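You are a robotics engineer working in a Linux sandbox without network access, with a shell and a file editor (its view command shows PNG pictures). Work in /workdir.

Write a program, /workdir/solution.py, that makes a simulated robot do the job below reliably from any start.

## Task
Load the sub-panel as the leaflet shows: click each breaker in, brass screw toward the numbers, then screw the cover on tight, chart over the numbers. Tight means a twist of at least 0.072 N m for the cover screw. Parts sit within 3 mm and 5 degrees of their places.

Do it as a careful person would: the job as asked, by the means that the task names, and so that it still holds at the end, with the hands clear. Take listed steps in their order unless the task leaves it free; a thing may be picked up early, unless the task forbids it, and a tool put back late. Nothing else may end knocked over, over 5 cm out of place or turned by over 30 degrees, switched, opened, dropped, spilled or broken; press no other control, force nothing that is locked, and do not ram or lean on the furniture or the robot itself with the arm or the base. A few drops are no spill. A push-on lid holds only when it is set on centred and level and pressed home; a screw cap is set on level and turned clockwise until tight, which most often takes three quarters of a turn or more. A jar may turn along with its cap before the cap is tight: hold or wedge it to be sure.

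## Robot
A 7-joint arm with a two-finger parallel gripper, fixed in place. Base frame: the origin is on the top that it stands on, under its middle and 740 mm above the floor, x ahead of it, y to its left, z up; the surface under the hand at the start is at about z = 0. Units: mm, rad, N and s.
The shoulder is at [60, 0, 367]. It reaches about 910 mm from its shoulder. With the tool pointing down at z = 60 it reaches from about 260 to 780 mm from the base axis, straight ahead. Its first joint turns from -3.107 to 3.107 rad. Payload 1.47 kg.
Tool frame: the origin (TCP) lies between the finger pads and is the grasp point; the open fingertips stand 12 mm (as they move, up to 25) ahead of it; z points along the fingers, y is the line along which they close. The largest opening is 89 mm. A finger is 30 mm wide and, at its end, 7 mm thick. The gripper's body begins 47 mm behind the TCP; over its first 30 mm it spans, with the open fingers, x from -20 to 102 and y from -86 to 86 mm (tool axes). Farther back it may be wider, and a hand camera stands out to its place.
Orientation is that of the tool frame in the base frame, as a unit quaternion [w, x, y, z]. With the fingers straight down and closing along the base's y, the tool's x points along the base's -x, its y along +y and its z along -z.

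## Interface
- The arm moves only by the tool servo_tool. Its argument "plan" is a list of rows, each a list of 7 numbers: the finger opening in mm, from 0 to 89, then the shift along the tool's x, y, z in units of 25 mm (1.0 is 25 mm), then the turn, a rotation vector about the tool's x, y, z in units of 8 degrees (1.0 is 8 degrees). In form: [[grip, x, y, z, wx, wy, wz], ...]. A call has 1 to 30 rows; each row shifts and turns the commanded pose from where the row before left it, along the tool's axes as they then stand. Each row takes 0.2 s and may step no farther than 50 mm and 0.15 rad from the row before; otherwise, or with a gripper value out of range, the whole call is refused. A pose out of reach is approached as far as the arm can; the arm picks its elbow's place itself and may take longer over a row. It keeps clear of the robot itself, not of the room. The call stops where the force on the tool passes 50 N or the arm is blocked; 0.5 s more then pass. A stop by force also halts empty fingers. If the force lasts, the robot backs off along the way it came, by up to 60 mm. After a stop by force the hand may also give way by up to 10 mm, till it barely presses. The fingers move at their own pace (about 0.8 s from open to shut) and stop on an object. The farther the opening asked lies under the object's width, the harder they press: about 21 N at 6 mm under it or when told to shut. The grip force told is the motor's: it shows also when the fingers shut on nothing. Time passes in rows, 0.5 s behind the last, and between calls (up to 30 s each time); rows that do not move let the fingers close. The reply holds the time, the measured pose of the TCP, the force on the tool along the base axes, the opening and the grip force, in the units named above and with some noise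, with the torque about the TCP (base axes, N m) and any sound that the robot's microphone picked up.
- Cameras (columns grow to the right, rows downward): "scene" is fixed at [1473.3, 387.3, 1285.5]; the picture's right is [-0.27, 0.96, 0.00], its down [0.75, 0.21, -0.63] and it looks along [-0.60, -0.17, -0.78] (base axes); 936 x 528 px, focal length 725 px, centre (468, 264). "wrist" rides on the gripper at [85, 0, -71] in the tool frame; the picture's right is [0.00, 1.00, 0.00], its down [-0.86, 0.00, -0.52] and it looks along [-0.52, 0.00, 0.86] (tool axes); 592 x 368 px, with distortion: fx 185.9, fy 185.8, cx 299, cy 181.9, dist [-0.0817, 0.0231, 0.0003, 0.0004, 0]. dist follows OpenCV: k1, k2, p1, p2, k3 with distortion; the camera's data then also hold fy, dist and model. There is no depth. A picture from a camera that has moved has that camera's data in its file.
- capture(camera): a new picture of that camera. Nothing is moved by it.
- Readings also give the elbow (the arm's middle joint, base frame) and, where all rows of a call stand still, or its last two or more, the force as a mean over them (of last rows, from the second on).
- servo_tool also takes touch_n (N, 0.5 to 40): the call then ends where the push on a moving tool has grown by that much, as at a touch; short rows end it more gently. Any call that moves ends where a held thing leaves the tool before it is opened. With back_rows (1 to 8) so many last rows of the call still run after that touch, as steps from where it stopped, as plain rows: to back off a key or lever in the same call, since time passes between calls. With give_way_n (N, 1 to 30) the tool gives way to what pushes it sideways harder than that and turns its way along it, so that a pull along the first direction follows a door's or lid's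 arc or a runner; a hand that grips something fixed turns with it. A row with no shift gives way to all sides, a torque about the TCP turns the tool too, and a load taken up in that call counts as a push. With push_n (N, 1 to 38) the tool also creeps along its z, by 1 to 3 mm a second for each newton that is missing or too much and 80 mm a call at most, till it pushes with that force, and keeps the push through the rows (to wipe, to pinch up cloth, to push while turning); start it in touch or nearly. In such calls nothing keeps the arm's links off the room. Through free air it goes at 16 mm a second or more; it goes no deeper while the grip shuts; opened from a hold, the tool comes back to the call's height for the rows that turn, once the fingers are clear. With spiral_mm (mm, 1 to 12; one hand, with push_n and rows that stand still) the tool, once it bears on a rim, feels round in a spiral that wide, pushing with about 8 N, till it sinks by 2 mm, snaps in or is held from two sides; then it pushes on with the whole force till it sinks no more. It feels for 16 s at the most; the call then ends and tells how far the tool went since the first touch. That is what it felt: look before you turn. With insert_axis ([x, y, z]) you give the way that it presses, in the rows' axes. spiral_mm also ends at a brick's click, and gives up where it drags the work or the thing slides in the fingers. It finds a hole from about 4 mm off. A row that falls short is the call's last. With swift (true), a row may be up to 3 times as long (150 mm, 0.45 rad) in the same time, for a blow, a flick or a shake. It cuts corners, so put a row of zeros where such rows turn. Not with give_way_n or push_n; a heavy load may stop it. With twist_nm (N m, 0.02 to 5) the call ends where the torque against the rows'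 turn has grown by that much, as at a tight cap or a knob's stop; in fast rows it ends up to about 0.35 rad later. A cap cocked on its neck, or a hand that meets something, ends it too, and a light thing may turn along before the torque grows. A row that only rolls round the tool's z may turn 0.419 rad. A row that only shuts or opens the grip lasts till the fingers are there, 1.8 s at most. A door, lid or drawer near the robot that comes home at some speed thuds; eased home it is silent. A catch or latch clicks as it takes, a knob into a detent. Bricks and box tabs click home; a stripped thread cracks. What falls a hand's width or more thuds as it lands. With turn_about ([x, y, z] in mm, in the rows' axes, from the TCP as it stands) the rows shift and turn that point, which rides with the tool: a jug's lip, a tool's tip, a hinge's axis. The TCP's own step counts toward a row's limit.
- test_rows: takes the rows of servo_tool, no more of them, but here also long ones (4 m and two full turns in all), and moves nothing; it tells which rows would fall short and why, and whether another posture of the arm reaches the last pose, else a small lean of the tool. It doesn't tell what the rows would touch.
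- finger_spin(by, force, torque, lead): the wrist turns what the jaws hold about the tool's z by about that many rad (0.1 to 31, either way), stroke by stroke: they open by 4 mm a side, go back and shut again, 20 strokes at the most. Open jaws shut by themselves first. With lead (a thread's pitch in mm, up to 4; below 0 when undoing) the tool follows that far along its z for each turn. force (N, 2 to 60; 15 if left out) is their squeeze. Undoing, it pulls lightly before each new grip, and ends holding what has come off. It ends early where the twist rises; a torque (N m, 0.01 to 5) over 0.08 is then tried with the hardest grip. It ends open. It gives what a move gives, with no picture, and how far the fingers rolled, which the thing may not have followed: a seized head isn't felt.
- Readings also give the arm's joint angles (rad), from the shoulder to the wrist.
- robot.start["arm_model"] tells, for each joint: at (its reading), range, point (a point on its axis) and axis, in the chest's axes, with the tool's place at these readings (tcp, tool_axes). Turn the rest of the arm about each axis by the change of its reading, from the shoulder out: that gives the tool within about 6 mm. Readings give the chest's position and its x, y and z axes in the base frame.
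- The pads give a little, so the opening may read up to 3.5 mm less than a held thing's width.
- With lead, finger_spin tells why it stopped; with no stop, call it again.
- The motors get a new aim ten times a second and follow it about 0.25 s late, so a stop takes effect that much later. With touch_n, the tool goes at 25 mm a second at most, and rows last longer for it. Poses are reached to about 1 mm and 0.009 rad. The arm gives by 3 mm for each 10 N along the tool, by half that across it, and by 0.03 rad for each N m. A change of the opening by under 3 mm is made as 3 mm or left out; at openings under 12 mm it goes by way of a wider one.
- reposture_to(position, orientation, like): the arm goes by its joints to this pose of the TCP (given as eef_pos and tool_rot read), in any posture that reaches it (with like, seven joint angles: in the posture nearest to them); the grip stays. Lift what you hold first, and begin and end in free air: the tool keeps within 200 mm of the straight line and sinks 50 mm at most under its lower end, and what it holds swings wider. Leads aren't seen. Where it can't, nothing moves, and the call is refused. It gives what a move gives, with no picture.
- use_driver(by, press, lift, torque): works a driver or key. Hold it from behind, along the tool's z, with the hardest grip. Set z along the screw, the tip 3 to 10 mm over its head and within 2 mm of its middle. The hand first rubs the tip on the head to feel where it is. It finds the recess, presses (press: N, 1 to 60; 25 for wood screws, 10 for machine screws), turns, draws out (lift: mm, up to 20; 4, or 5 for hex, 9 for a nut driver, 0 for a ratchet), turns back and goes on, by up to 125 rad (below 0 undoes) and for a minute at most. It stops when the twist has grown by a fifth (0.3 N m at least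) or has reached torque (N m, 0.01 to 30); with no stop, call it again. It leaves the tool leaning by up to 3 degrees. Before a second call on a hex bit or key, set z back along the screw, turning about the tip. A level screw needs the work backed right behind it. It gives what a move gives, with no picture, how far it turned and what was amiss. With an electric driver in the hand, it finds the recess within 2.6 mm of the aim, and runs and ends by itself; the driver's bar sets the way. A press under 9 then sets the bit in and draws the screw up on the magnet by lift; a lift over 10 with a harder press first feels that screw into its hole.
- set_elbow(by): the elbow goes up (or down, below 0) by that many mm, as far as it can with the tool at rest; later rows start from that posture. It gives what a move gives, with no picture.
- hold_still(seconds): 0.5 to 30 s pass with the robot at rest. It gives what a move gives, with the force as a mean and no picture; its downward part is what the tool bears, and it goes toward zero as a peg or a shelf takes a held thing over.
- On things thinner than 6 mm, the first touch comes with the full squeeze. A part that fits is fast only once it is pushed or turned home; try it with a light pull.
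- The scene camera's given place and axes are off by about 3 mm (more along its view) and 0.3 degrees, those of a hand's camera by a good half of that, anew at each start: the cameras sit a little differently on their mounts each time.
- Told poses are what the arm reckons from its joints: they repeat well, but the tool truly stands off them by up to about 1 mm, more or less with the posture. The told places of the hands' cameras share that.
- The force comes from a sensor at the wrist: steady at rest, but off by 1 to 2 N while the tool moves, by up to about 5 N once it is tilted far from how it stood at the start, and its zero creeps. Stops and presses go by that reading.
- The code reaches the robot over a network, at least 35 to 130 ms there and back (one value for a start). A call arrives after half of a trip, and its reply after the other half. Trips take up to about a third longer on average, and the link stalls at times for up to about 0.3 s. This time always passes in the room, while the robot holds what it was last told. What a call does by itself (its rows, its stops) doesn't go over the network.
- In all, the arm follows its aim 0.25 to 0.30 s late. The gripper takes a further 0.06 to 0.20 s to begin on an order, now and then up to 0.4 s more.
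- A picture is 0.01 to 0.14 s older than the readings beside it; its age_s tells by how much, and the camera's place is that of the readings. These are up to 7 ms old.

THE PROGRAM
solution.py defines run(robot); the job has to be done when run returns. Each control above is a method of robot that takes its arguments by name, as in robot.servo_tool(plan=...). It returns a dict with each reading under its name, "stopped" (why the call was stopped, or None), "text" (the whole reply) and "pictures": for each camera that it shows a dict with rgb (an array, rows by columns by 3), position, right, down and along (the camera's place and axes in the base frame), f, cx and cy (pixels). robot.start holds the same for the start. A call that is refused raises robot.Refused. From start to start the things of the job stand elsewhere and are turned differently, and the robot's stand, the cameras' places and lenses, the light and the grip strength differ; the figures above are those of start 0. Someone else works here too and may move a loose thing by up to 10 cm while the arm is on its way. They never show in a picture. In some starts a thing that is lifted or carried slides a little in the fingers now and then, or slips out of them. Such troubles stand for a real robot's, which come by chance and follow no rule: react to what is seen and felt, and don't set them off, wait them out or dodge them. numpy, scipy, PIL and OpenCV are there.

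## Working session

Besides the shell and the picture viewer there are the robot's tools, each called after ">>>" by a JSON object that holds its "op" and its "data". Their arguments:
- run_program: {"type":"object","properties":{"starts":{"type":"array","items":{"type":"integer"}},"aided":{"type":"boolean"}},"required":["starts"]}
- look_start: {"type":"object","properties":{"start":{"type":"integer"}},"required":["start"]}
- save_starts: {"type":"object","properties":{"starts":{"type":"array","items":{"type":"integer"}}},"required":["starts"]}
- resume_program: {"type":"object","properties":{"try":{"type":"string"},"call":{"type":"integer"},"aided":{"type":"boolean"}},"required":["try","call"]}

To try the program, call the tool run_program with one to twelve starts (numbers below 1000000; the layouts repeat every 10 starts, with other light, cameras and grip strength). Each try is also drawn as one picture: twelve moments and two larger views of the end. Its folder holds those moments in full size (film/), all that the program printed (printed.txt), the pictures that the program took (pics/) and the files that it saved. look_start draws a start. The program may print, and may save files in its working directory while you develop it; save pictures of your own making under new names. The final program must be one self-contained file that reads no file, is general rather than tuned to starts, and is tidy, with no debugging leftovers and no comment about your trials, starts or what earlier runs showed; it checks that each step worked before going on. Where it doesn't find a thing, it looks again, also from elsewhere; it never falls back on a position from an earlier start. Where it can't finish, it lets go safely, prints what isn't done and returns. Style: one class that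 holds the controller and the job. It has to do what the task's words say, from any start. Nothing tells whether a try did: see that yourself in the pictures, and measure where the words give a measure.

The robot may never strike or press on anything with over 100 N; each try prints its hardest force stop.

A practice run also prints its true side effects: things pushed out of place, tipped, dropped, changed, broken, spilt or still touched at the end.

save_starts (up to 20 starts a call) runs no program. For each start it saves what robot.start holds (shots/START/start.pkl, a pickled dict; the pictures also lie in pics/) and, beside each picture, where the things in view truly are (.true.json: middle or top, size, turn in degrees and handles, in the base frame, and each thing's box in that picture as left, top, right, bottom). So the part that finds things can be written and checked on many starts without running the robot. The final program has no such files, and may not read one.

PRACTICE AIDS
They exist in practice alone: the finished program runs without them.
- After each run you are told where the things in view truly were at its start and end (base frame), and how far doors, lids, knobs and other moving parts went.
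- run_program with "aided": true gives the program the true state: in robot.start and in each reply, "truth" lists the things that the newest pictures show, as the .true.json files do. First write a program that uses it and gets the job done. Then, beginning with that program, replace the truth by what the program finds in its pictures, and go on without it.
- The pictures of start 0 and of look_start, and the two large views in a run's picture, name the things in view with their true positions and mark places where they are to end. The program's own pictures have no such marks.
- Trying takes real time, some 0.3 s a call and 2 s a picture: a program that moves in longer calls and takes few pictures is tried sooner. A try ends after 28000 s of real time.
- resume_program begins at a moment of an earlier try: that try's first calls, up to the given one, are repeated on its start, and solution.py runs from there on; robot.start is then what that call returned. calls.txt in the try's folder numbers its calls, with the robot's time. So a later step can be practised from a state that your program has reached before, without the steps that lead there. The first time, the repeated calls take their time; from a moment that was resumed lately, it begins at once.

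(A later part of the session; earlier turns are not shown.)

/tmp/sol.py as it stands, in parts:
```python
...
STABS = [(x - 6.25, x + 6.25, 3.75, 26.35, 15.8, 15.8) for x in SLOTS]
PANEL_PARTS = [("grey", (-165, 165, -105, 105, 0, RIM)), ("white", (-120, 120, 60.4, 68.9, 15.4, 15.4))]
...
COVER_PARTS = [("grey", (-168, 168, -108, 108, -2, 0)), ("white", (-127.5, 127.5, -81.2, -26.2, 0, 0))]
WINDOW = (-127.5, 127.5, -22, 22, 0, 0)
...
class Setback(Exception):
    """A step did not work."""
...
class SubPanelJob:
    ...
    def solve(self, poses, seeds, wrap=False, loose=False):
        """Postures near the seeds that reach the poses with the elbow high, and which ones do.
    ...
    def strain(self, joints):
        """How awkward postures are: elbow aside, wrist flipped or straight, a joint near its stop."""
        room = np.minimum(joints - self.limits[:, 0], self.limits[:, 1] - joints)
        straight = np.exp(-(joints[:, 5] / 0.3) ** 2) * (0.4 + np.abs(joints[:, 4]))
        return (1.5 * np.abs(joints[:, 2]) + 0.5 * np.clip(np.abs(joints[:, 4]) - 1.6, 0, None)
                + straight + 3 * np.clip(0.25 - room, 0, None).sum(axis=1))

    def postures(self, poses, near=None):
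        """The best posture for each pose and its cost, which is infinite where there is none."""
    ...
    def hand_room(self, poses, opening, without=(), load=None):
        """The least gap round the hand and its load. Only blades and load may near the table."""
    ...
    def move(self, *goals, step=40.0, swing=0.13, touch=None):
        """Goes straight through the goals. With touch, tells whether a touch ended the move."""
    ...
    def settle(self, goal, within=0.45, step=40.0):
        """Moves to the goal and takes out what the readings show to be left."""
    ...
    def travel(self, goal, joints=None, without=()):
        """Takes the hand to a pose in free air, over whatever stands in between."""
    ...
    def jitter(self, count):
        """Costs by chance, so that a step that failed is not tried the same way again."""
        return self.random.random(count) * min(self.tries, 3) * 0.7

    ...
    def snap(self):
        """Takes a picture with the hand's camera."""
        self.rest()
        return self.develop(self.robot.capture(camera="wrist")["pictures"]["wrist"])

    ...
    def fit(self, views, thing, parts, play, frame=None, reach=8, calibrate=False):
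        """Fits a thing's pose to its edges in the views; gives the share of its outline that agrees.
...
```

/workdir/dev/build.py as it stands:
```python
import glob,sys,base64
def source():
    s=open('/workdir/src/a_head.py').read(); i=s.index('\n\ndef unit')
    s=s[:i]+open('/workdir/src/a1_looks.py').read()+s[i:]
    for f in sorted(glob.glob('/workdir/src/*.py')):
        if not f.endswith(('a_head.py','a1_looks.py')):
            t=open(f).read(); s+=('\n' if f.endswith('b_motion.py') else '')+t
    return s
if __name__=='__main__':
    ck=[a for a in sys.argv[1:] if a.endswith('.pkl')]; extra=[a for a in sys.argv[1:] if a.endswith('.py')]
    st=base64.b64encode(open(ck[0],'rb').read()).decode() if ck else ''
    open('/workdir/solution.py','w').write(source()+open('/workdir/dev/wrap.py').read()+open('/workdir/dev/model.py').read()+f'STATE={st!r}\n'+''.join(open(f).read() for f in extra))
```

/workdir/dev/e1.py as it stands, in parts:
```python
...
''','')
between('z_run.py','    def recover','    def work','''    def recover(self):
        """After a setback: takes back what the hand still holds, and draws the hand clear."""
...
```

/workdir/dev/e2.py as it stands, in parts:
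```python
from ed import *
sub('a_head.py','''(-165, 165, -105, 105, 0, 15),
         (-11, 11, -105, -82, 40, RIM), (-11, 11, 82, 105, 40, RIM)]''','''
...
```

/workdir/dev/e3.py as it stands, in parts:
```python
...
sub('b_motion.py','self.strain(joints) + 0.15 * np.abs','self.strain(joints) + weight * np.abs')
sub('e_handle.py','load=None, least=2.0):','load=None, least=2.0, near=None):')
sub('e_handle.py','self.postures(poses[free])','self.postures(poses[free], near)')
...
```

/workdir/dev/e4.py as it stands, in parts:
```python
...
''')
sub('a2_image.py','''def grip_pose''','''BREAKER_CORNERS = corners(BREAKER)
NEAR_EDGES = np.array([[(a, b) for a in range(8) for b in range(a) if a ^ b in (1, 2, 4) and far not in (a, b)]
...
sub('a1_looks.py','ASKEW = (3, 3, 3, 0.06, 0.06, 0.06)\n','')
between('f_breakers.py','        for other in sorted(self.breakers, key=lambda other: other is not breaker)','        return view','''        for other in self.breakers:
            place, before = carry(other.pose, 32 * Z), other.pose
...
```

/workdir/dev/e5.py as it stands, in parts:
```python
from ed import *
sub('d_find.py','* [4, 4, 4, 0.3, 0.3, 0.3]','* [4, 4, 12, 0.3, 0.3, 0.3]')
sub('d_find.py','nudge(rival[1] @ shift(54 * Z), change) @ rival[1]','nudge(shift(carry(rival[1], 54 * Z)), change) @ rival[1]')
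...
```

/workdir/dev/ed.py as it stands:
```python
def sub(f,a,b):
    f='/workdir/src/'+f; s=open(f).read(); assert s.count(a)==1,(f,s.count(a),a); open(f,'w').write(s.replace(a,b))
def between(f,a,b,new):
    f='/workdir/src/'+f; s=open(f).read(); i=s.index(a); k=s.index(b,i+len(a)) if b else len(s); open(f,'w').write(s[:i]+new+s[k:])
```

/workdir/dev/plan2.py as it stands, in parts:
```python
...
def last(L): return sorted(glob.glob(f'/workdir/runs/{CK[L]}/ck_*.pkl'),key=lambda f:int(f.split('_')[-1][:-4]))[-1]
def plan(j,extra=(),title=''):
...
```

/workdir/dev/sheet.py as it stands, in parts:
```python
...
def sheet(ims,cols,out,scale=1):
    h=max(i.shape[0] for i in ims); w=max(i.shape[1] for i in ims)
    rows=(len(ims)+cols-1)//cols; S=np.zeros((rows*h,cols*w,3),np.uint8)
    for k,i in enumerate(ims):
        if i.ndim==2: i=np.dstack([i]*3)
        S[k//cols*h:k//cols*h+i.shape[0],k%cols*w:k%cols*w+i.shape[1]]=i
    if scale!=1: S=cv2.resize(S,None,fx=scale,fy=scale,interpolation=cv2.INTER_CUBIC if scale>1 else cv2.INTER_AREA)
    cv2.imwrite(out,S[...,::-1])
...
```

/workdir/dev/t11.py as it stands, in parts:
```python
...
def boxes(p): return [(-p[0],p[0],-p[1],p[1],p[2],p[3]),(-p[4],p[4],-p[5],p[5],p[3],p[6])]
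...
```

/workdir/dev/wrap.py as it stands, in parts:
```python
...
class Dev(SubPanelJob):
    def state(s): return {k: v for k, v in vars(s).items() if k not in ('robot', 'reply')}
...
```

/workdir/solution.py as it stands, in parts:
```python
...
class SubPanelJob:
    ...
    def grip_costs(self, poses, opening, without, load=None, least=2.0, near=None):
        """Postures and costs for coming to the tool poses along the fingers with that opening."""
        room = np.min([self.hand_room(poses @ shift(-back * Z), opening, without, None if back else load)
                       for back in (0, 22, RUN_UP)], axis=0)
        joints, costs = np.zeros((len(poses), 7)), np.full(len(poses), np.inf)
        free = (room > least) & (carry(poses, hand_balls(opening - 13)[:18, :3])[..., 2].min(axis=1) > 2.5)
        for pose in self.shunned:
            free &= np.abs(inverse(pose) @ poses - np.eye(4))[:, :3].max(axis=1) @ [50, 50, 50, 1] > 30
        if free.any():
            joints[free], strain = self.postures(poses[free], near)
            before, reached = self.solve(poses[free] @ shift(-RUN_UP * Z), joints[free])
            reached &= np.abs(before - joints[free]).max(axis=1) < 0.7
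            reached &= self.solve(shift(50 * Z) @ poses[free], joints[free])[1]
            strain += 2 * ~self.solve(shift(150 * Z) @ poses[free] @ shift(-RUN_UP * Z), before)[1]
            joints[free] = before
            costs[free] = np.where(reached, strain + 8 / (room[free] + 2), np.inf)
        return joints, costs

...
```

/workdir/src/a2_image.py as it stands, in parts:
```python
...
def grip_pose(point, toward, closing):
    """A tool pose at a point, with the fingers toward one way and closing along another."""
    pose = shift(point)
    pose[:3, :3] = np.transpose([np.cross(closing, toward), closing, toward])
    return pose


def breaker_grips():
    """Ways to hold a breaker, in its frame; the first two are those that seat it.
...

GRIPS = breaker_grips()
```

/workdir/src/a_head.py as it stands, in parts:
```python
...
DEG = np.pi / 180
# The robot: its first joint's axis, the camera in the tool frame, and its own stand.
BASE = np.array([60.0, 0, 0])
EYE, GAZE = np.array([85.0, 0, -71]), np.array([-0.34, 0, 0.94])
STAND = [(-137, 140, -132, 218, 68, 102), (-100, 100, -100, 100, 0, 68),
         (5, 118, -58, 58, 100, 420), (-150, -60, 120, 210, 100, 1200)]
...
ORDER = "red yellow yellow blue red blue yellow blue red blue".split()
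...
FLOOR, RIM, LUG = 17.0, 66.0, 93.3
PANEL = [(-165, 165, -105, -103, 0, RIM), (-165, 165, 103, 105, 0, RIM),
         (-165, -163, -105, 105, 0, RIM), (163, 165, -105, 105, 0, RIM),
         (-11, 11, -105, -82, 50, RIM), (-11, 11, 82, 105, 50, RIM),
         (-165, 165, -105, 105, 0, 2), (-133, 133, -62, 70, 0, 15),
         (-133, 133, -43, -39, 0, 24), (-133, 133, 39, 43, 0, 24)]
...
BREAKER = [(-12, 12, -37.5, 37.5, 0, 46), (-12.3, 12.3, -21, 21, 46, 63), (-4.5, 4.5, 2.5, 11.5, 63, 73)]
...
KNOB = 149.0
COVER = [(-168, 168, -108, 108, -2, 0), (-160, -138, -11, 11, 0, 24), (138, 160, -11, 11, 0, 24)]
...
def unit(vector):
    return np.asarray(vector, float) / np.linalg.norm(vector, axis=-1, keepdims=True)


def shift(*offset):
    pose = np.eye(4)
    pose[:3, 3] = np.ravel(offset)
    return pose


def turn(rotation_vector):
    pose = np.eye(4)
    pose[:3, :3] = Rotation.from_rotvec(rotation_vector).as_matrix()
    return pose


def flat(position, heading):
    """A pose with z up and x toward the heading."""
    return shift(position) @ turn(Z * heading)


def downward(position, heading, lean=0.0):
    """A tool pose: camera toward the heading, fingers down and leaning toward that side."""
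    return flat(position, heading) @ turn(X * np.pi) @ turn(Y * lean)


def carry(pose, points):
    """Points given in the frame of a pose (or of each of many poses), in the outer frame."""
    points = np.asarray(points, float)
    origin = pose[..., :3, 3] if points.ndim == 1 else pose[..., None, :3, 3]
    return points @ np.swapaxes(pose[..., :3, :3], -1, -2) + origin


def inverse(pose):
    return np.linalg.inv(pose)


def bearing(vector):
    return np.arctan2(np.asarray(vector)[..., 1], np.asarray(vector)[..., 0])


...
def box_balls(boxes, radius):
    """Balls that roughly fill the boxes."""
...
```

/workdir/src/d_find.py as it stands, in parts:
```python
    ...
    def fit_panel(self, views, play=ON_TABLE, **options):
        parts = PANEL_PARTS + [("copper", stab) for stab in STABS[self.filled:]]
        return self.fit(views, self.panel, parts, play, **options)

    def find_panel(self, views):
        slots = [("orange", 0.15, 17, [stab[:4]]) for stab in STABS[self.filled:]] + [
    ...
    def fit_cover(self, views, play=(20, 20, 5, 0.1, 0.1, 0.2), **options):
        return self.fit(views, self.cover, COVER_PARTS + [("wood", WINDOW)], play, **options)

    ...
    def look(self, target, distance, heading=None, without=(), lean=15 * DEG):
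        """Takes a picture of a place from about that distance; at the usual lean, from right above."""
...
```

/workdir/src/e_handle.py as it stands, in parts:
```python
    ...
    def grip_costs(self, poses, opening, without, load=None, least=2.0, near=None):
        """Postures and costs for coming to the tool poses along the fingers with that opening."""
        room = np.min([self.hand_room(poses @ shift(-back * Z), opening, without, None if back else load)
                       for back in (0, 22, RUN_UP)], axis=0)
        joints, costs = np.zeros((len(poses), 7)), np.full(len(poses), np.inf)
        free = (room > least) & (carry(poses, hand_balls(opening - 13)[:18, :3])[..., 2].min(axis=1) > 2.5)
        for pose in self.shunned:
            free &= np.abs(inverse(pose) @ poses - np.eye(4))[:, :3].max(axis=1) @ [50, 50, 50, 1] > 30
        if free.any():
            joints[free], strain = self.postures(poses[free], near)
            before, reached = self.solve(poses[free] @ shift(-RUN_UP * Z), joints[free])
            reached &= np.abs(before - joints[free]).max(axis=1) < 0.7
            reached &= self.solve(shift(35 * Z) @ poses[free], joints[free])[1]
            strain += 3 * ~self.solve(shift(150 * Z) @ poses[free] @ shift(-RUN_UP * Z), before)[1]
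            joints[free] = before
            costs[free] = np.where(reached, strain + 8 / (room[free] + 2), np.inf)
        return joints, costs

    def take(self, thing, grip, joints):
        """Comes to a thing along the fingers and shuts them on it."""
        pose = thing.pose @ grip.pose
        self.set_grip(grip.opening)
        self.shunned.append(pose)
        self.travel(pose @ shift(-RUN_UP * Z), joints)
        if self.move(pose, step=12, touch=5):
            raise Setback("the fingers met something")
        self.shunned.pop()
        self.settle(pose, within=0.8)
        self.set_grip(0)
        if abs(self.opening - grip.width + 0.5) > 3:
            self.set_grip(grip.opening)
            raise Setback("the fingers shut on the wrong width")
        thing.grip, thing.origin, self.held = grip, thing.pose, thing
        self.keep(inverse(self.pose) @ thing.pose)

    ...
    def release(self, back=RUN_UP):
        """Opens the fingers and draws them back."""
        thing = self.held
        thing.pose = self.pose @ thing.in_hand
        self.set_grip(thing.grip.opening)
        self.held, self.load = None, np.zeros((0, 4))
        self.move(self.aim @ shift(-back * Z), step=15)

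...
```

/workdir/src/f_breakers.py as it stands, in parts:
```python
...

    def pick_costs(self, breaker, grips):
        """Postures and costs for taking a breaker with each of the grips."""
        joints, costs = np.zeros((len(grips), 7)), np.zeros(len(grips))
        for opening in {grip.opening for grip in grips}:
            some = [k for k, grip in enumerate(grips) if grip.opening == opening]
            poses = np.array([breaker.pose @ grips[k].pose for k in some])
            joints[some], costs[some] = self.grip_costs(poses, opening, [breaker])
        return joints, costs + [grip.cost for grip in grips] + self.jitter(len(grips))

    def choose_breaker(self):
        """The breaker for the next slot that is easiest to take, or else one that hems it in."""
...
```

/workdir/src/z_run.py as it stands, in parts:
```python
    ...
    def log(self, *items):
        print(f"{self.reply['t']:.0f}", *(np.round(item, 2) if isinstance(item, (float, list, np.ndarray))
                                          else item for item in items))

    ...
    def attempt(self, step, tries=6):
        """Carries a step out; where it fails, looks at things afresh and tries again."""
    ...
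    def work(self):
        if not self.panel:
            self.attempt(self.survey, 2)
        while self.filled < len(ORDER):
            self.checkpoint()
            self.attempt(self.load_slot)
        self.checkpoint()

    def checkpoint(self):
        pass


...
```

View /workdir/v/a.png

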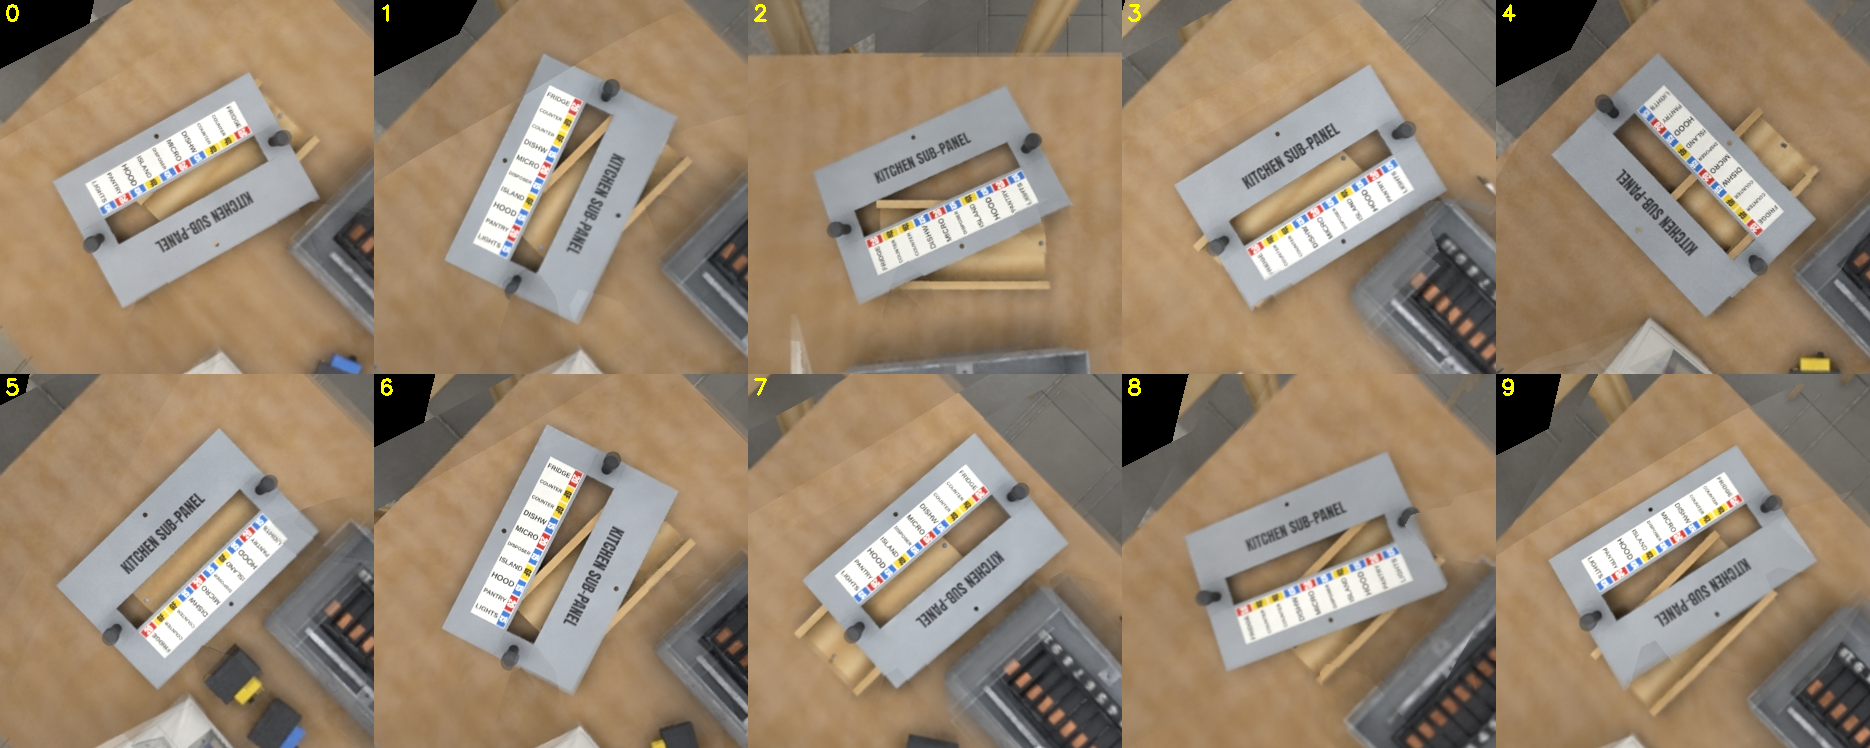

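```bash
cd /workdir/dev; cat > /tmp/e.py <<'EOF'
from ed import *
sub('a2_image.py','''GRIPS = breaker_grips()
''','''def strip_grips():
    """Ways to lift the cover, in its frame: by the two edges of a strip beside the window."""
    grips = []
    for side, x, lean, way in product((1, -1), (0, -25, 25), np.arange(-30, 31, 10) * DEG, (1, -1)):
        toward = np.array([np.sin(lean), 0, -np.cos(lean)])
        tips = np.array([x, 65 * side, 15 * abs(np.sin(lean)) - 11.5])
        grips.append(SimpleNamespace(pose=grip_pose(tips - 12.2 * toward, toward, way * Y), opening=89,
                                     width=86, cost=abs(x) / 50 + 2 * abs(lean)))
    return grips


def knob_grips():
    """Ways to hold a knob of the cover, which serve to slide it but not to lift it."""
    return [SimpleNamespace(
        pose=downward([end * KNOB, 0, 19], heading, lean) @ shift(
            Z * (15 * (1 - np.sin(lean)) / np.cos(lean) - 25.2)),
        opening=42, width=22, cost=2 * lean)
        for end, heading, lean in product((1, -1), np.arange(12) * 30 * DEG, np.arange(4) * 12 * DEG)]


GRIPS, STRIP_GRIPS, KNOB_GRIPS = breaker_grips(), strip_grips(), knob_grips()
''')
sub('e_handle.py','''    def take(self, thing, grip, joints):
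        """Comes to a thing along the fingers and shuts them on it."""''','''    def take(self, thing, grip, joints, slack=0.0):
        """Comes to a thing along the fingers and shuts them on it, at most by slack too early."""''')
sub('e_handle.py','''        if self.move(pose, step=12, touch=5):
            raise Setback("the fingers met something")
        self.shunned.pop()
        self.settle(pose, within=0.8)
''','''        if slack:
            self.move(pose @ shift(-18 * Z), step=12, touch=5)
            self.settle(pose @ shift(-18 * Z))
        if not self.move(pose, step=2 if slack else 12, touch=3 if slack else 5):
            self.settle(pose, within=0.8)
        elif np.linalg.norm(self.pose[:3, 3] - pose[:3, 3]) > slack:
            self.log("met", (inverse(pose) @ self.pose)[:3, 3])
            raise Setback("the fingers met something")
        self.shunned.pop()
''')
sub('a_head.py','''BASE = np.array([60.0, 0, 0])
''','''BASE = np.array([60.0, 0, 0])
SHOULDER, WRIST, REACH = np.array([60.0, 0, 367]), np.array([0, 0, -199.0]), 727.0
''')
sub('f_breakers.py','''    def pick_costs(self, breaker, grips):
        """Postures and costs for taking a breaker with each of the grips."""
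        joints, costs = np.zeros((len(grips), 7)), np.zeros(len(grips))
        for opening in {grip.opening for grip in grips}:
            some = [k for k, grip in enumerate(grips) if grip.opening == opening]
            poses = np.array([breaker.pose @ grips[k].pose for k in some])
            joints[some], costs[some] = self.grip_costs(poses, opening, [breaker])
        return joints, costs + [grip.cost for grip in grips] + self.jitter(len(grips))

''','')
sub('e_handle.py','''    def take(self''','''    def pick_costs(self, thing, grips):
        """Postures and costs for taking a thing with each of the grips."""
        joints, costs = np.zeros((len(grips), 7)), np.zeros(len(grips))
        for opening in {grip.opening for grip in grips}:
            some = [k for k, grip in enumerate(grips) if grip.opening == opening]
            poses = np.array([thing.pose @ grips[k].pose for k in some])
            joints[some], costs[some] = self.grip_costs(poses, opening, [thing])
        return joints, costs + [grip.cost for grip in grips] + self.jitter(len(grips))

    def take(self''')
sub('d_find.py','''        parts = PANEL_PARTS + [("copper", stab) for stab in STABS[self.filled:]]
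''','''        parts = PANEL_PARTS + [("copper", stab) for stab in STABS[self.filled:]]
        if self.filled == len(ORDER):
            parts += list(zip(ORDER, self.panel.boxes[len(PANEL) + 1::3]))
''')
sub('d_find.py','''        return self.fit(views, self.cover, COVER_PARTS + [("wood", WINDOW)], play, **options)''',
'''        window = [("wood", WINDOW)] if self.cover.pose[2, 3] < 40 else []
        return self.fit(views, self.cover, COVER_PARTS + window, play, **options)''')
open('/workdir/src/g_cover.py','w').write('''
    # ------------------------------------------------------------------------------------- cover

    def cover_errors(self):
        """How far each knob of the cover is from its place on the panel, in the panel's frame."""
        knobs = np.array([[KNOB, 0, 0], [-KNOB, 0, 0]])
        return carry(inverse(self.panel.pose) @ self.cover.pose, knobs) - knobs - (RIM + 2) * Z

    def see_cover(self):
        """Looks closely at the cover, and at the panel where the cover lies on it."""
        middle = self.cover.pose[:3, 3]
        near = middle - unit((middle - BASE) * [1, 1, 0]) * max(np.linalg.norm(middle - BASE) - 700, 0) / 2
        views = [self.look(near, distance, bearing(middle - BASE) + side * DEG, [self.cover])
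                 for distance, side in ((280, 50), (200, -50))]
        before = self.cover.pose
        agreement = max(self.fit_cover(views, reach=reach) for reach in (14, 5))
        self.log("cover", agreement, (inverse(before) @ self.cover.pose)[:3, 3], self.cover.pose[:3, 3], self.cover.pose[2, :2] / DEG)
        if agreement < 0.5:
            raise Setback("the cover is not where it was")
        if np.abs(self.cover_errors()).max() < 40:
            before = self.panel.pose
            agreement = self.fit_panel(views, (3, 3, 0, 0, 0, 0.02), reach=3)
            self.log("panel", agreement, (inverse(before) @ self.panel.pose)[:2, 3], self.cover_errors().ravel())

    def laid_pose(self, grip):
        """Where the cover is let go: on the rim and the breakers, with room for the inner finger."""
        side = np.sign(grip.pose[1, 3])
        rise = FLOOR - RIM + BREAKER[1 if side > 0 else 2][5]
        return (self.panel.pose @ shift(0, 105 * side, RIM) @ turn(-X * side * np.arctan(rise / 113))
                @ shift(0, -91 * side, 2))

    def lift_costs(self, pose, grips, least=3.0):
        """Postures and costs for lifting the cover from a pose and laying it on, grip by grip."""
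        tools = np.array([pose @ grip.pose for grip in grips])
        joints, costs = self.grip_costs(tools, 89, [self.cover], least=least)
        for k in np.flatnonzero(np.isfinite(costs)):
            costs[k] += grips[k].cost + self.postures(self.laid_pose(grips[k]) @ grips[k].pose, joints[k])[1][0]
        return joints, costs + self.jitter(len(grips))

    def slide_costs(self, goal):
        """Postures and costs for sliding the cover to a pose with each of the knob grips."""
        joints, costs = self.pick_costs(self.cover, KNOB_GRIPS)
        some = np.flatnonzero(np.isfinite(costs))
        if len(some):
            ends = np.array([goal @ KNOB_GRIPS[k].pose for k in some])
            after, reached = self.solve(ends, joints[some])
            reached &= self.hand_room(ends, 42, [self.cover]) > 4
            costs[some] += np.where(reached, self.strain(after), np.inf)
        return joints, costs

    def nearer_pose(self):
        """The nearest level pose that the cover can be slid to and then lifted from."""
        start = flat(self.cover.pose[:3, 3], bearing(self.cover.pose[:3, 0]))
        moves = np.array(list(product(range(-210, 211, 15), range(-210, 211, 15), np.arange(-6, 7) * 8 * DEG)))
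        poses = np.array([shift(x, y, 0) @ start @ turn(Z * angle) for x, y, angle in moves])
        holds = np.array([grip.pose for grip in STRIP_GRIPS])
        far = np.linalg.norm(carry(poses, carry(holds, WRIST)) - SHOULDER, axis=2) > REACH - 14
        efforts = (np.hypot(moves[:, 0], moves[:, 1]) / 40 + 3 * np.abs(moves[:, 2]) + self.jitter(len(moves)))
        costs = np.where(far, np.inf, efforts[:, None] + [grip.cost for grip in STRIP_GRIPS])
        rim = box_balls(COVER[0], 10)[:, :3]
        rim = rim[(np.abs(rim[:, :2]) > [160, 100]).any(axis=1)]
        least = min(self.distance(carry(start, rim), [self.cover]).min() - 1, 16)
        for k in np.argsort(costs.min(axis=1))[:np.isfinite(costs.min(axis=1)).sum()]:
            way = np.array([shift(x, y, 0) @ start @ turn(Z * angle)
                            for x, y, angle in np.linspace(0, moves[k], 7)])
            if self.distance(carry(way, rim), [self.cover]).min() > least:
                grips = [STRIP_GRIPS[i] for i in np.flatnonzero(costs[k] < costs[k].min() + 0.6)]
                if (np.isfinite(self.lift_costs(poses[k], grips, 14)[1]).any()
                        and np.isfinite(self.slide_costs(poses[k])[1]).any()):
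                    self.log("nearer", moves[k])
                    return poses[k]
        raise Setback("the cover cannot be brought within reach")

    def slide_cover(self, goal, end=0):
        """Slides the cover by a knob, by that at one end if so told, to a pose in its plane."""
        joints, costs = self.slide_costs(goal)
        costs += [20 * (grip.pose[0, 3] * end < 0) + abs(end * grip.pose[1, 1]) for grip in KNOB_GRIPS]
        if not np.isfinite(costs.min()):
            raise Setback("no knob of the cover is within reach")
        grip = KNOB_GRIPS[costs.argmin()]
        knob = np.sign(grip.pose[0, 3]) * KNOB * X
        start, finish = carry(self.cover.pose, knob), carry(goal, knob)
        motion = (flat([*finish[:2], start[2] + 2 * (not end)], bearing(goal[:3, 0]))
                  @ inverse(flat(start, bearing(self.cover.pose[:3, 0]))))
        self.take(self.cover, grip, joints[costs.argmin()])
        try:
            self.log("slide", knob, grip.pose[:3, 2], finish - start, self.opening)
            if not self.move(motion @ self.pose, step=1.5 if end else 8, swing=0.04, touch=9 if end else 20):
                self.settle(self.aim)
            self.log("slid", self.reply["stopped"], self.reply["ft_force"], self.reply["torque"])
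        finally:
            self.release()

    def lay_cover(self, grip, joints):
        """Lifts the cover and lays it on the panel, where it is then nearly in place."""
        self.log("lift", grip.pose[:3, 3], grip.pose[:3, 2])
        self.take(self.cover, grip, joints, slack=7)
        self.log("gripped", (inverse(grip.pose) @ inverse(self.cover.in_hand))[:3, 3], self.opening)
        self.move(shift(25 * Z) @ self.aim, step=8)
        tool = self.laid_pose(grip) @ inverse(self.cover.in_hand)
        self.travel(shift(35 * Z) @ tool)
        self.snap()
        self.settle(shift(22 * Z) @ tool, step=10)
        self.move(shift(-4 * Z) @ tool, step=2, touch=6)
        self.log("laid", (self.pose - tool)[:3, 3], self.reply["stopped"])
        self.release()

    def cover_panel(self):
        """Brings the cover within reach, lays it on and slides it till it lies flat and true."""
        for _ in range(12):
            self.see_cover()
            errors = self.cover_errors()
            tilt = abs(self.cover.pose[2, 1]) * 108
            if np.abs(errors[:, :2]).max() < 0.8 and max(np.abs(errors[:, 2]).max(), tilt) < 3.5:
                return
            if np.abs(errors).max() < 40:
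                self.slide_cover(self.panel.pose, (1, -1)[np.abs(errors[:, 1]).argmax()])
                continue
            joints, costs = self.lift_costs(self.cover.pose, STRIP_GRIPS)
            if np.isfinite(costs.min()):
                self.lay_cover(STRIP_GRIPS[costs.argmin()], joints[costs.argmin()])
            else:
                self.slide_cover(self.nearer_pose())
        raise Setback("the cover does not lie true")
''')
sub('z_run.py','''            self.attempt(self.load_slot)
        self.checkpoint()
''','''            self.attempt(self.load_slot)
        self.checkpoint()
        self.attempt(self.cover_panel, 1)
        self.checkpoint()
''')
EOF
PYTHONPATH=. python3 /tmp/e.py; cat > t22.py <<'EOF'
from plan2 import *
ims=[]
for L in range(10):
    j=state(last(L)); j.breakers=[]; j.tries=0; j.shunned=[]; t=time.time()
    q,c=j.lift_costs(j.cover.pose,STRIP_GRIPS); ex=[]; p=j.cover.pose
    if not np.isfinite(c.min()):
        p=j.nearer_pose(); ex=[(p,(0,160,0))]; q,c=j.lift_costs(p,STRIP_GRIPS)
        qs,cs=j.slide_costs(p); g=KNOB_GRIPS[cs.argmin()]; print('  knob',g.pose[:3,3],g.cost/2/DEG,cs.min())
    g=STRIP_GRIPS[c.argmin()]; print(L,c.min(),g.pose[:3,3],g.pose[:3,2],q[c.argmin()],time.time()-t)
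    im=plan(j,ex,str(L)); a=(p@g.pose)[:3,3]; cv2.circle(im,(int(260-a[1]*.37),int(440-a[0]*.37)),4,(255,0,255),-1); ims.append(im[20:380,20:400])
sheet(ims,5,'/workdir/v/a.png')
EOF
python3 t22.py
```

```text
Traceback (most recent call last):
  File "/workdir/dev/t22.py", line 7, in <module>
    p=j.nearer_pose(); ex=[(p,(0,160,0))]; q,c=j.lift_costs(p,STRIP_GRIPS)
  File "/tmp/sol.py", line 1407, in nearer_pose
    least = min(self.distance(carry(start, rim), [self.cover]).min() - 1, 16)
                ~~~~~~~~~~~~~~~~~~~~~~~~~~~~~~~~~~~~~~~~~~~~~~~~~~^^
ValueError: zero-size array to reduction operation minimum which has no identity
```

View /workdir/v/a.png

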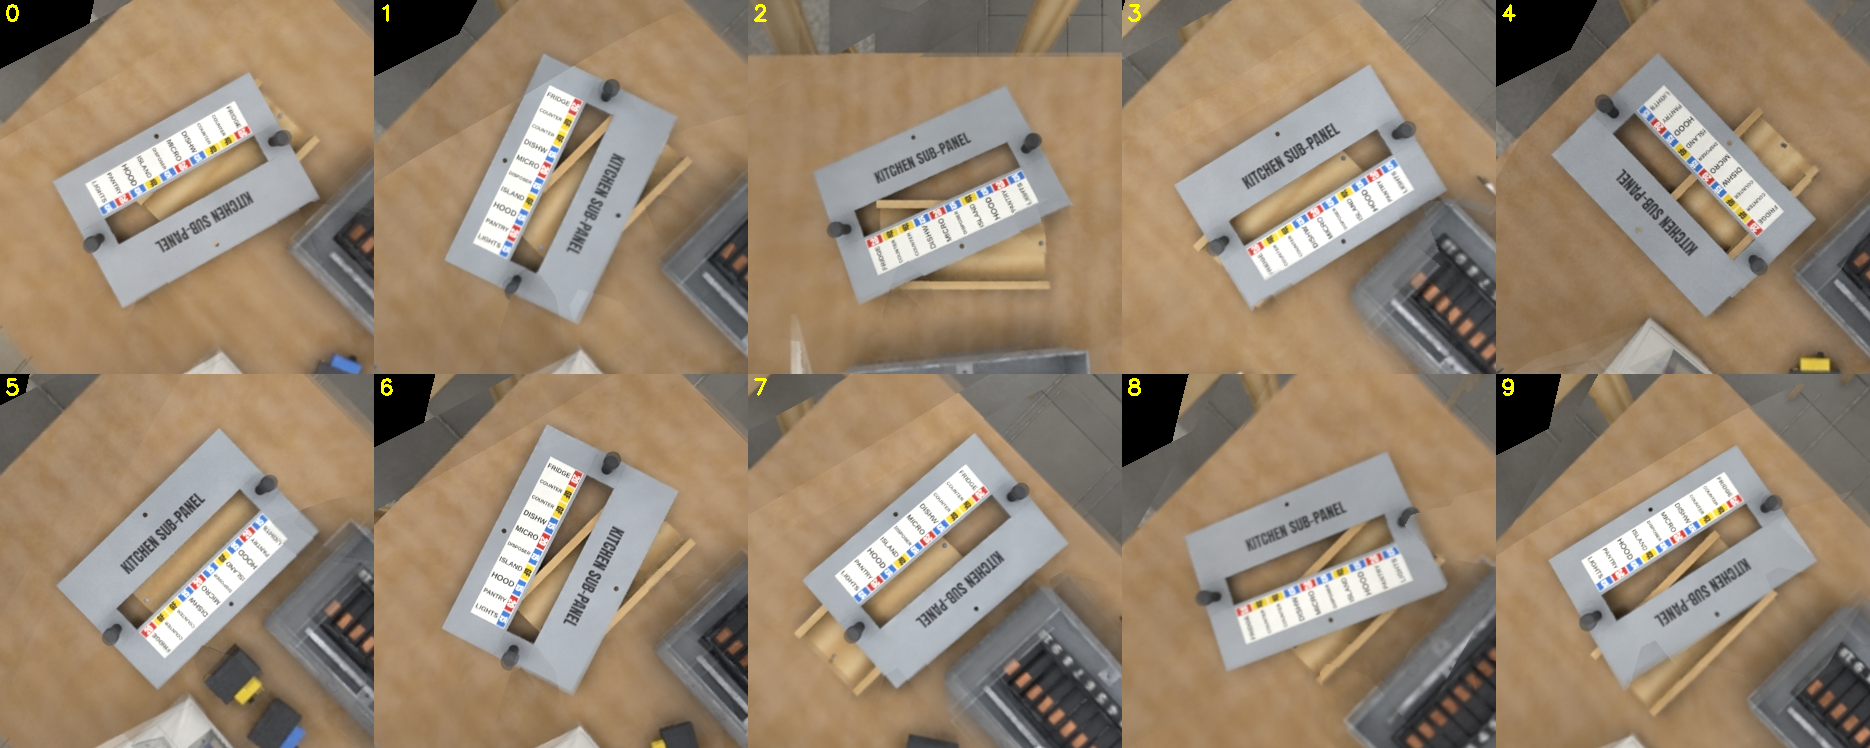

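```bash
cd /workdir/dev; cat > /tmp/e.py <<'EOF'
from ed import *
between('a_head.py','        inset = np.minimum','    return np.array(balls)','''        inset = min(radius, *(box[:, 1] - box[:, 0]) / 2)
        steps = [np.linspace(low + inset, high - inset, int(np.ceil((high - low) / (2 * radius))))
                 for low, high in box]
        balls += [(*point, inset) for point in product(*steps)]
''')
EOF
PYTHONPATH=. python3 /tmp/e.py; python3 t22.py
```

```text
0 nearer [-45.   -30.     0.28]
  knob [-143.84    8.94   33.2 ] 36.0 2.7237400701639483
0 2.8119002933217896 [ 2.12 65.    3.12] [-0.17  0.   -0.98] [ 0.6   1.11  0.    1.1  -0.22  0.91 -1.62] 1.809135913848877
1 3.884526509034211 [ 6.1  65.    6.57] [-0.5   0.   -0.87] [ 0.7   1.31  0.    0.81 -0.63  0.9  -1.62] 0.3367941379547119
0 nearer [-45.   0.   0.]
  knob [-154.45   -3.14   33.12] 24.0 1.824895152698043
2 4.291782674301413 [ -6.1  -65.     6.57] [ 0.5   0.   -0.87] [-0.1   1.16 -0.    1.11 -0.71  0.72  1.56] 1.3602280616760254
0 nearer [-30.    15.     0.14]
  knob [-152.14   -5.45   33.12] 24.0 1.7306657116844013
3 3.0426809837538955 [  0.  -65.    0.7] [ 0.  0. -1.] [ 0.35  1.33 -0.    0.67  0.    1.14  1.23] 1.7750873565673828
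4 4.0480967550872755 [-31.1   65.     6.57] [ 0.5   0.   -0.87] [ 0.67  1.21  0.01  1.12  0.13  0.29 -0.21] 0.27904224395751953
5 2.5161569979159926 [  0.  -65.    0.7] [ 0.  0. -1.] [0.41 1.2  0.   0.92 0.   1.02 1.21] 0.7769162654876709
6 3.744749889562943 [ 6.1  65.    6.57] [-0.5   0.   -0.87] [ 0.54  1.21 -0.    1.01 -0.67  0.74 -1.67] 0.42930126190185547
0 nearer [-90.  75.   0.]
  knob [150.36   2.35  31.77] 12.0 1.2214019705189172
7 3.2266019948485845 [27.12 65.    3.12] [-0.17  0.   -0.98] [ 0.49  1.05  0.    1.22 -0.23  0.85 -1.64] 1.6795012950897217Traceback (most recent call last):
  File "/workdir/dev/t22.py", line 7, in <module>
    p=j.nearer_pose(); ex=[(p,(0,160,0))]; q,c=j.lift_costs(p,STRIP_GRIPS)
  File "/tmp/sol.py", line 1417, in nearer_pose
    raise Setback("the cover cannot be brought within reach")
sol.Setback: the cover cannot be brought within reach
```

```bash
cd /workdir/dev; cat > /tmp/e.py <<'EOF'
from ed import *
between('a2_image.py','    return [SimpleNamespace(\n        pose=downward([end','GRIPS, STRIP','''    grips = []
    for end, heading, lean in product((1, -1), np.arange(18) * 20 * DEG, np.arange(6) * 12 * DEG):
        tips = flat([end * KNOB, 0, 4], heading) @ downward(np.sin(lean) * np.array([12, 0, 15]), 0, lean)
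        grips.append(SimpleNamespace(pose=tips @ shift(-25.2 * Z), opening=42, width=22, cost=2 * lean))
    return grips


''')
sub('g_cover.py','''        return carry(inverse(self.panel.pose) @ self.cover.pose, knobs)''','''        return carry(inverse(self.panel.pose) @ self.cover.pose, knobs)''')
sub('g_cover.py','''        rim = box_balls(COVER[0], 10)[:, :3]
        rim = rim[(np.abs(rim[:, :2]) > [160, 100]).any(axis=1)]
''','''        rim = box_balls(COVER[0], 10)[:, :3]
        rim = rim[(np.abs(rim[:, :2]) > [160, 100]).any(axis=1)]
        picks = self.pick_costs(self.cover, KNOB_GRIPS)
        if not np.isfinite(picks[1].min()):
            raise Setback("no knob of the cover is within reach")
''')
sub('g_cover.py','''self.slide_costs(poses[k])[1]).any()''','''self.slide_costs(poses[k], *picks)).any()''')
between('g_cover.py','    def slide_costs','    def nearer_pose','''    def slide_costs(self, goal, joints, costs):
        """The costs of the knob grips, with that of sliding the cover to a pose added."""
        some = np.flatnonzero(np.isfinite(costs))
        extra = np.zeros(len(costs))
        if len(some):
            ends = np.array([goal @ KNOB_GRIPS[k].pose for k in some])
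            after, reached = self.solve(ends, joints[some])
            reached &= self.hand_room(ends, 42, [self.cover]) > 4
            extra[some] = np.where(reached, self.strain(after), np.inf)
        return costs + extra

''')
sub('g_cover.py','''        joints, costs = self.slide_costs(goal)
''','''        joints, costs = self.pick_costs(self.cover, KNOB_GRIPS)
        costs = self.slide_costs(goal, joints, costs)
''')
sub('e_handle.py','''            strain += 3 * ~self''','''            strain += 2 * ~self''')
EOF
PYTHONPATH=. python3 /tmp/e.py; sed -i 's/qs,cs=j.slide_costs(p);/cs=j.slide_costs(p,*j.pick_costs(j.cover,KNOB_GRIPS));/' t22.py; python3 t22.py
```

```text
0 nearer [-45.   -30.     0.28]
  knob [-145.12    6.72   33.2 ] 36.0 2.676375554509626
0 2.8119002933217896 [ 2.12 65.    3.12] [-0.17  0.   -0.98] [ 0.6   1.11  0.    1.1  -0.22  0.91 -1.62] 2.3152670860290527
1 3.884526509034211 [ 6.1  65.    6.57] [-0.5   0.   -0.87] [ 0.7   1.31  0.    0.81 -0.63  0.9  -1.62] 0.36069154739379883
0 nearer [-45.   0.   0.]
  knob [-153.11   -3.45   33.12] 24.0 1.8813946582682743
2 4.291782674301413 [ -6.1  -65.     6.57] [ 0.5   0.   -0.87] [-0.1   1.16 -0.    1.11 -0.71  0.72  1.56] 1.8618099689483643
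0 nearer [-30.    15.     0.14]
  knob [-151.68   -4.65   33.12] 24.0 1.7287773195224097
3 3.0426809837538955 [  0.  -65.    0.7] [ 0.  0. -1.] [ 0.35  1.33 -0.    0.67  0.    1.14  1.23] 2.2210774421691895
4 4.0480967550872755 [-31.1   65.     6.57] [ 0.5   0.   -0.87] [ 0.67  1.21  0.01  1.12  0.13  0.29 -0.21] 0.283768892288208
5 2.5161569979159926 [  0.  -65.    0.7] [ 0.  0. -1.] [0.41 1.2  0.   0.92 0.   1.02 1.21] 0.7958741188049316
6 3.744749889562943 [ 6.1  65.    6.57] [-0.5   0.   -0.87] [ 0.54  1.21 -0.    1.01 -0.67  0.74 -1.67] 0.4201087951660156
0 nearer [-90.  75.   0.]
  knob [151.1    1.76  31.77] 12.0 1.2126706189417937
7 3.2266019948485845 [27.12 65.    3.12] [-0.17  0.   -0.98] [ 0.49  1.05  0.    1.22 -0.23  0.85 -1.64] 2.1372478008270264
0 nearer [-75.   -15.     0.28]
  knob [150.7   -9.66  32.01] 48.0 3.3579387177188047
8 3.572091241357457 [  0.  -65.    0.7] [ 0.  0. -1.] [ 0.46  1.22  0.    0.89 -0.    1.03 -1.76] 2.424304485321045
0 nearer [-60. -30.   0.]
  knob [153.9    8.5   32.01] 48.0 2.8648047669877705
9 2.9104763895378296 [ 2.12 65.    3.12] [-0.17  0.   -0.98] [ 0.53  1.15  0.    1.03 -0.22  0.97 -1.49] 2.3171303272247314
```

View /workdir/v/a.png

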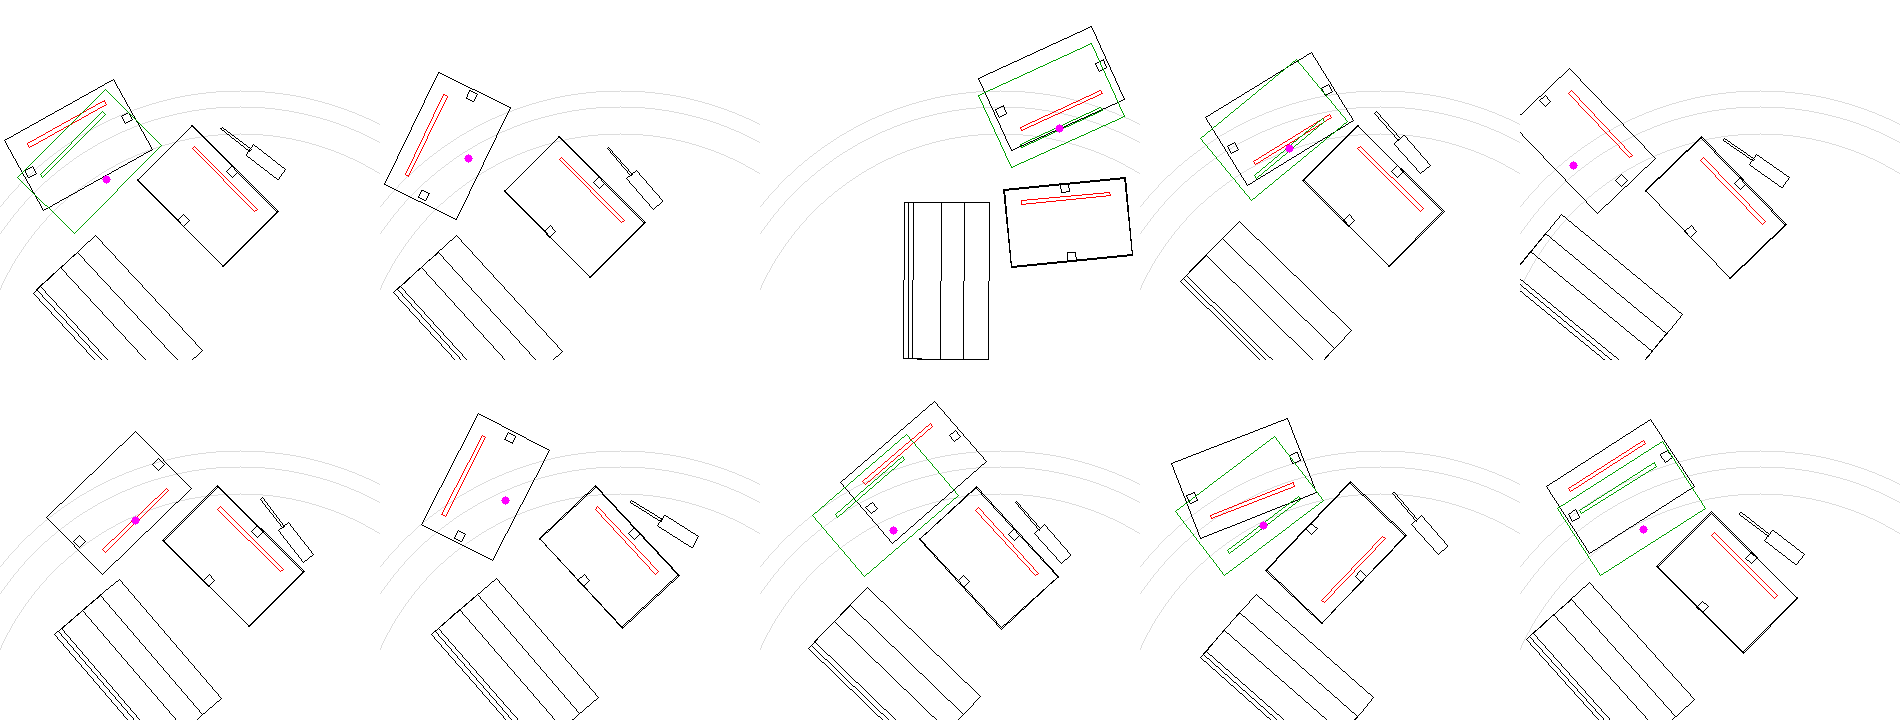

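```bash
cd /workdir/dev; cat > /tmp/e.py <<'EOF'
from ed import *
sub('g_cover.py','efforts[:, None] + [grip.cost for grip in STRIP_GRIPS]','efforts[:, None] + [2 * grip.cost for grip in STRIP_GRIPS]')
sub('g_cover.py','costs[k].min() + 0.6','costs[k].min() + 1.1')
EOF
PYTHONPATH=. python3 /tmp/e.py; python3 build.py ../runs/023_start35/ck_729.pkl; tail -2 ../runs/023_start35/calls.txt
```

```text
728 1106.7 s servo_tool
729 1108.3 s servo_tool
```

>>> {"op": "resume_program", "data": {"try": "023_start35", "call": 729, "aided": true}}

```text
start 35: the program ran to its end; ended at 1154 s after 29 calls; force stops 0; side effects: none; picture: runs/025_start35/film.png
truly, at the start (base frame, mm): grey sub-panel middle [605.0, 18.0, 33.0], turned 45.0 degrees; sub-panel cover middle [749.0, 326.0, 29.0], turned -46.0 degrees; twenty amp breaker middle [352.0, -429.0, 12.0], turned -29.0 degrees; ground fault breaker middle [348.0, -80.0, 12.0], turned 35.0 degrees; ground fault breaker middle [523.0, -220.0, 12.0], turned -58.0 degrees; fifteen amp breaker middle [365.0, 57.0, 12.0], turned -159.0 degrees; twenty amp breaker middle [473.0, -348.0, 12.0], turned -48.0 degrees; fifteen amp breaker middle [281.0, -356.0, 12.0], turned 49.0 degrees; ground fault breaker middle [564.0, 250.0, 12.0], turned 46.0 degrees; fifteen amp breaker middle [489.0, 187.0, 12.0], turned 54.0 degrees; twenty amp breaker middle [429.0, -272.0, 12.0], turned 132.0 degrees; fifteen amp breaker middle [349.0, -241.0, 12.0], turned 121.0 degrees; cover screw middle [413.0, 87.0, 4.0], turned -174.0 degrees; cross screwdriver middle [682.0, -121.0, 15.0], turned 38.0 degrees; leaflet middle [318.0, 260.0, 133.0], turned 41.0 degrees
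truly, at the end (base frame, mm): grey sub-panel middle [605.0, 18.0, 33.0], turned 45.0 degrees; sub-panel cover middle [619.0, 5.0, 97.0], turned 46.0 degrees; twenty amp breaker middle [596.0, 9.0, 53.0], turned 45.0 degrees; ground fault breaker middle [542.0, -45.0, 53.0], turned 45.0 degrees; ground fault breaker middle [632.0, 45.0, 53.0], turned 45.0 degrees; fifteen amp breaker middle [686.0, 99.0, 53.0], turned 45.0 degrees; twenty amp breaker middle [524.0, -63.0, 53.0], turned 45.0 degrees; fifteen amp breaker middle [578.0, -9.0, 53.0], turned 45.0 degrees; ground fault breaker middle [560.0, -27.0, 53.0], turned 45.0 degrees; fifteen amp breaker middle [614.0, 27.0, 53.0], turned 45.0 degrees; twenty amp breaker middle [668.0, 81.0, 53.0], turned 45.0 degrees; fifteen amp breaker middle [650.0, 63.0, 53.0], turned 45.0 degrees; cover screw middle [413.0, 86.0, 3.0], turned -120.0 degrees; cross screwdriver middle [682.0, -121.0, 15.0], turned 38.0 degrees; leaflet middle [318.0, 260.0, 133.0], turned 41.0 degrees
^^^^^^^^^^^^^^^^^^^^^^^^^^^^^^^^^^^^
  File "solution.py", line 1428, in slide_cover
    raise Setback("no knob of the cover is within reach")
<run_path>.Setback: no knob of the cover is within reach

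filled 10 calls 758
```

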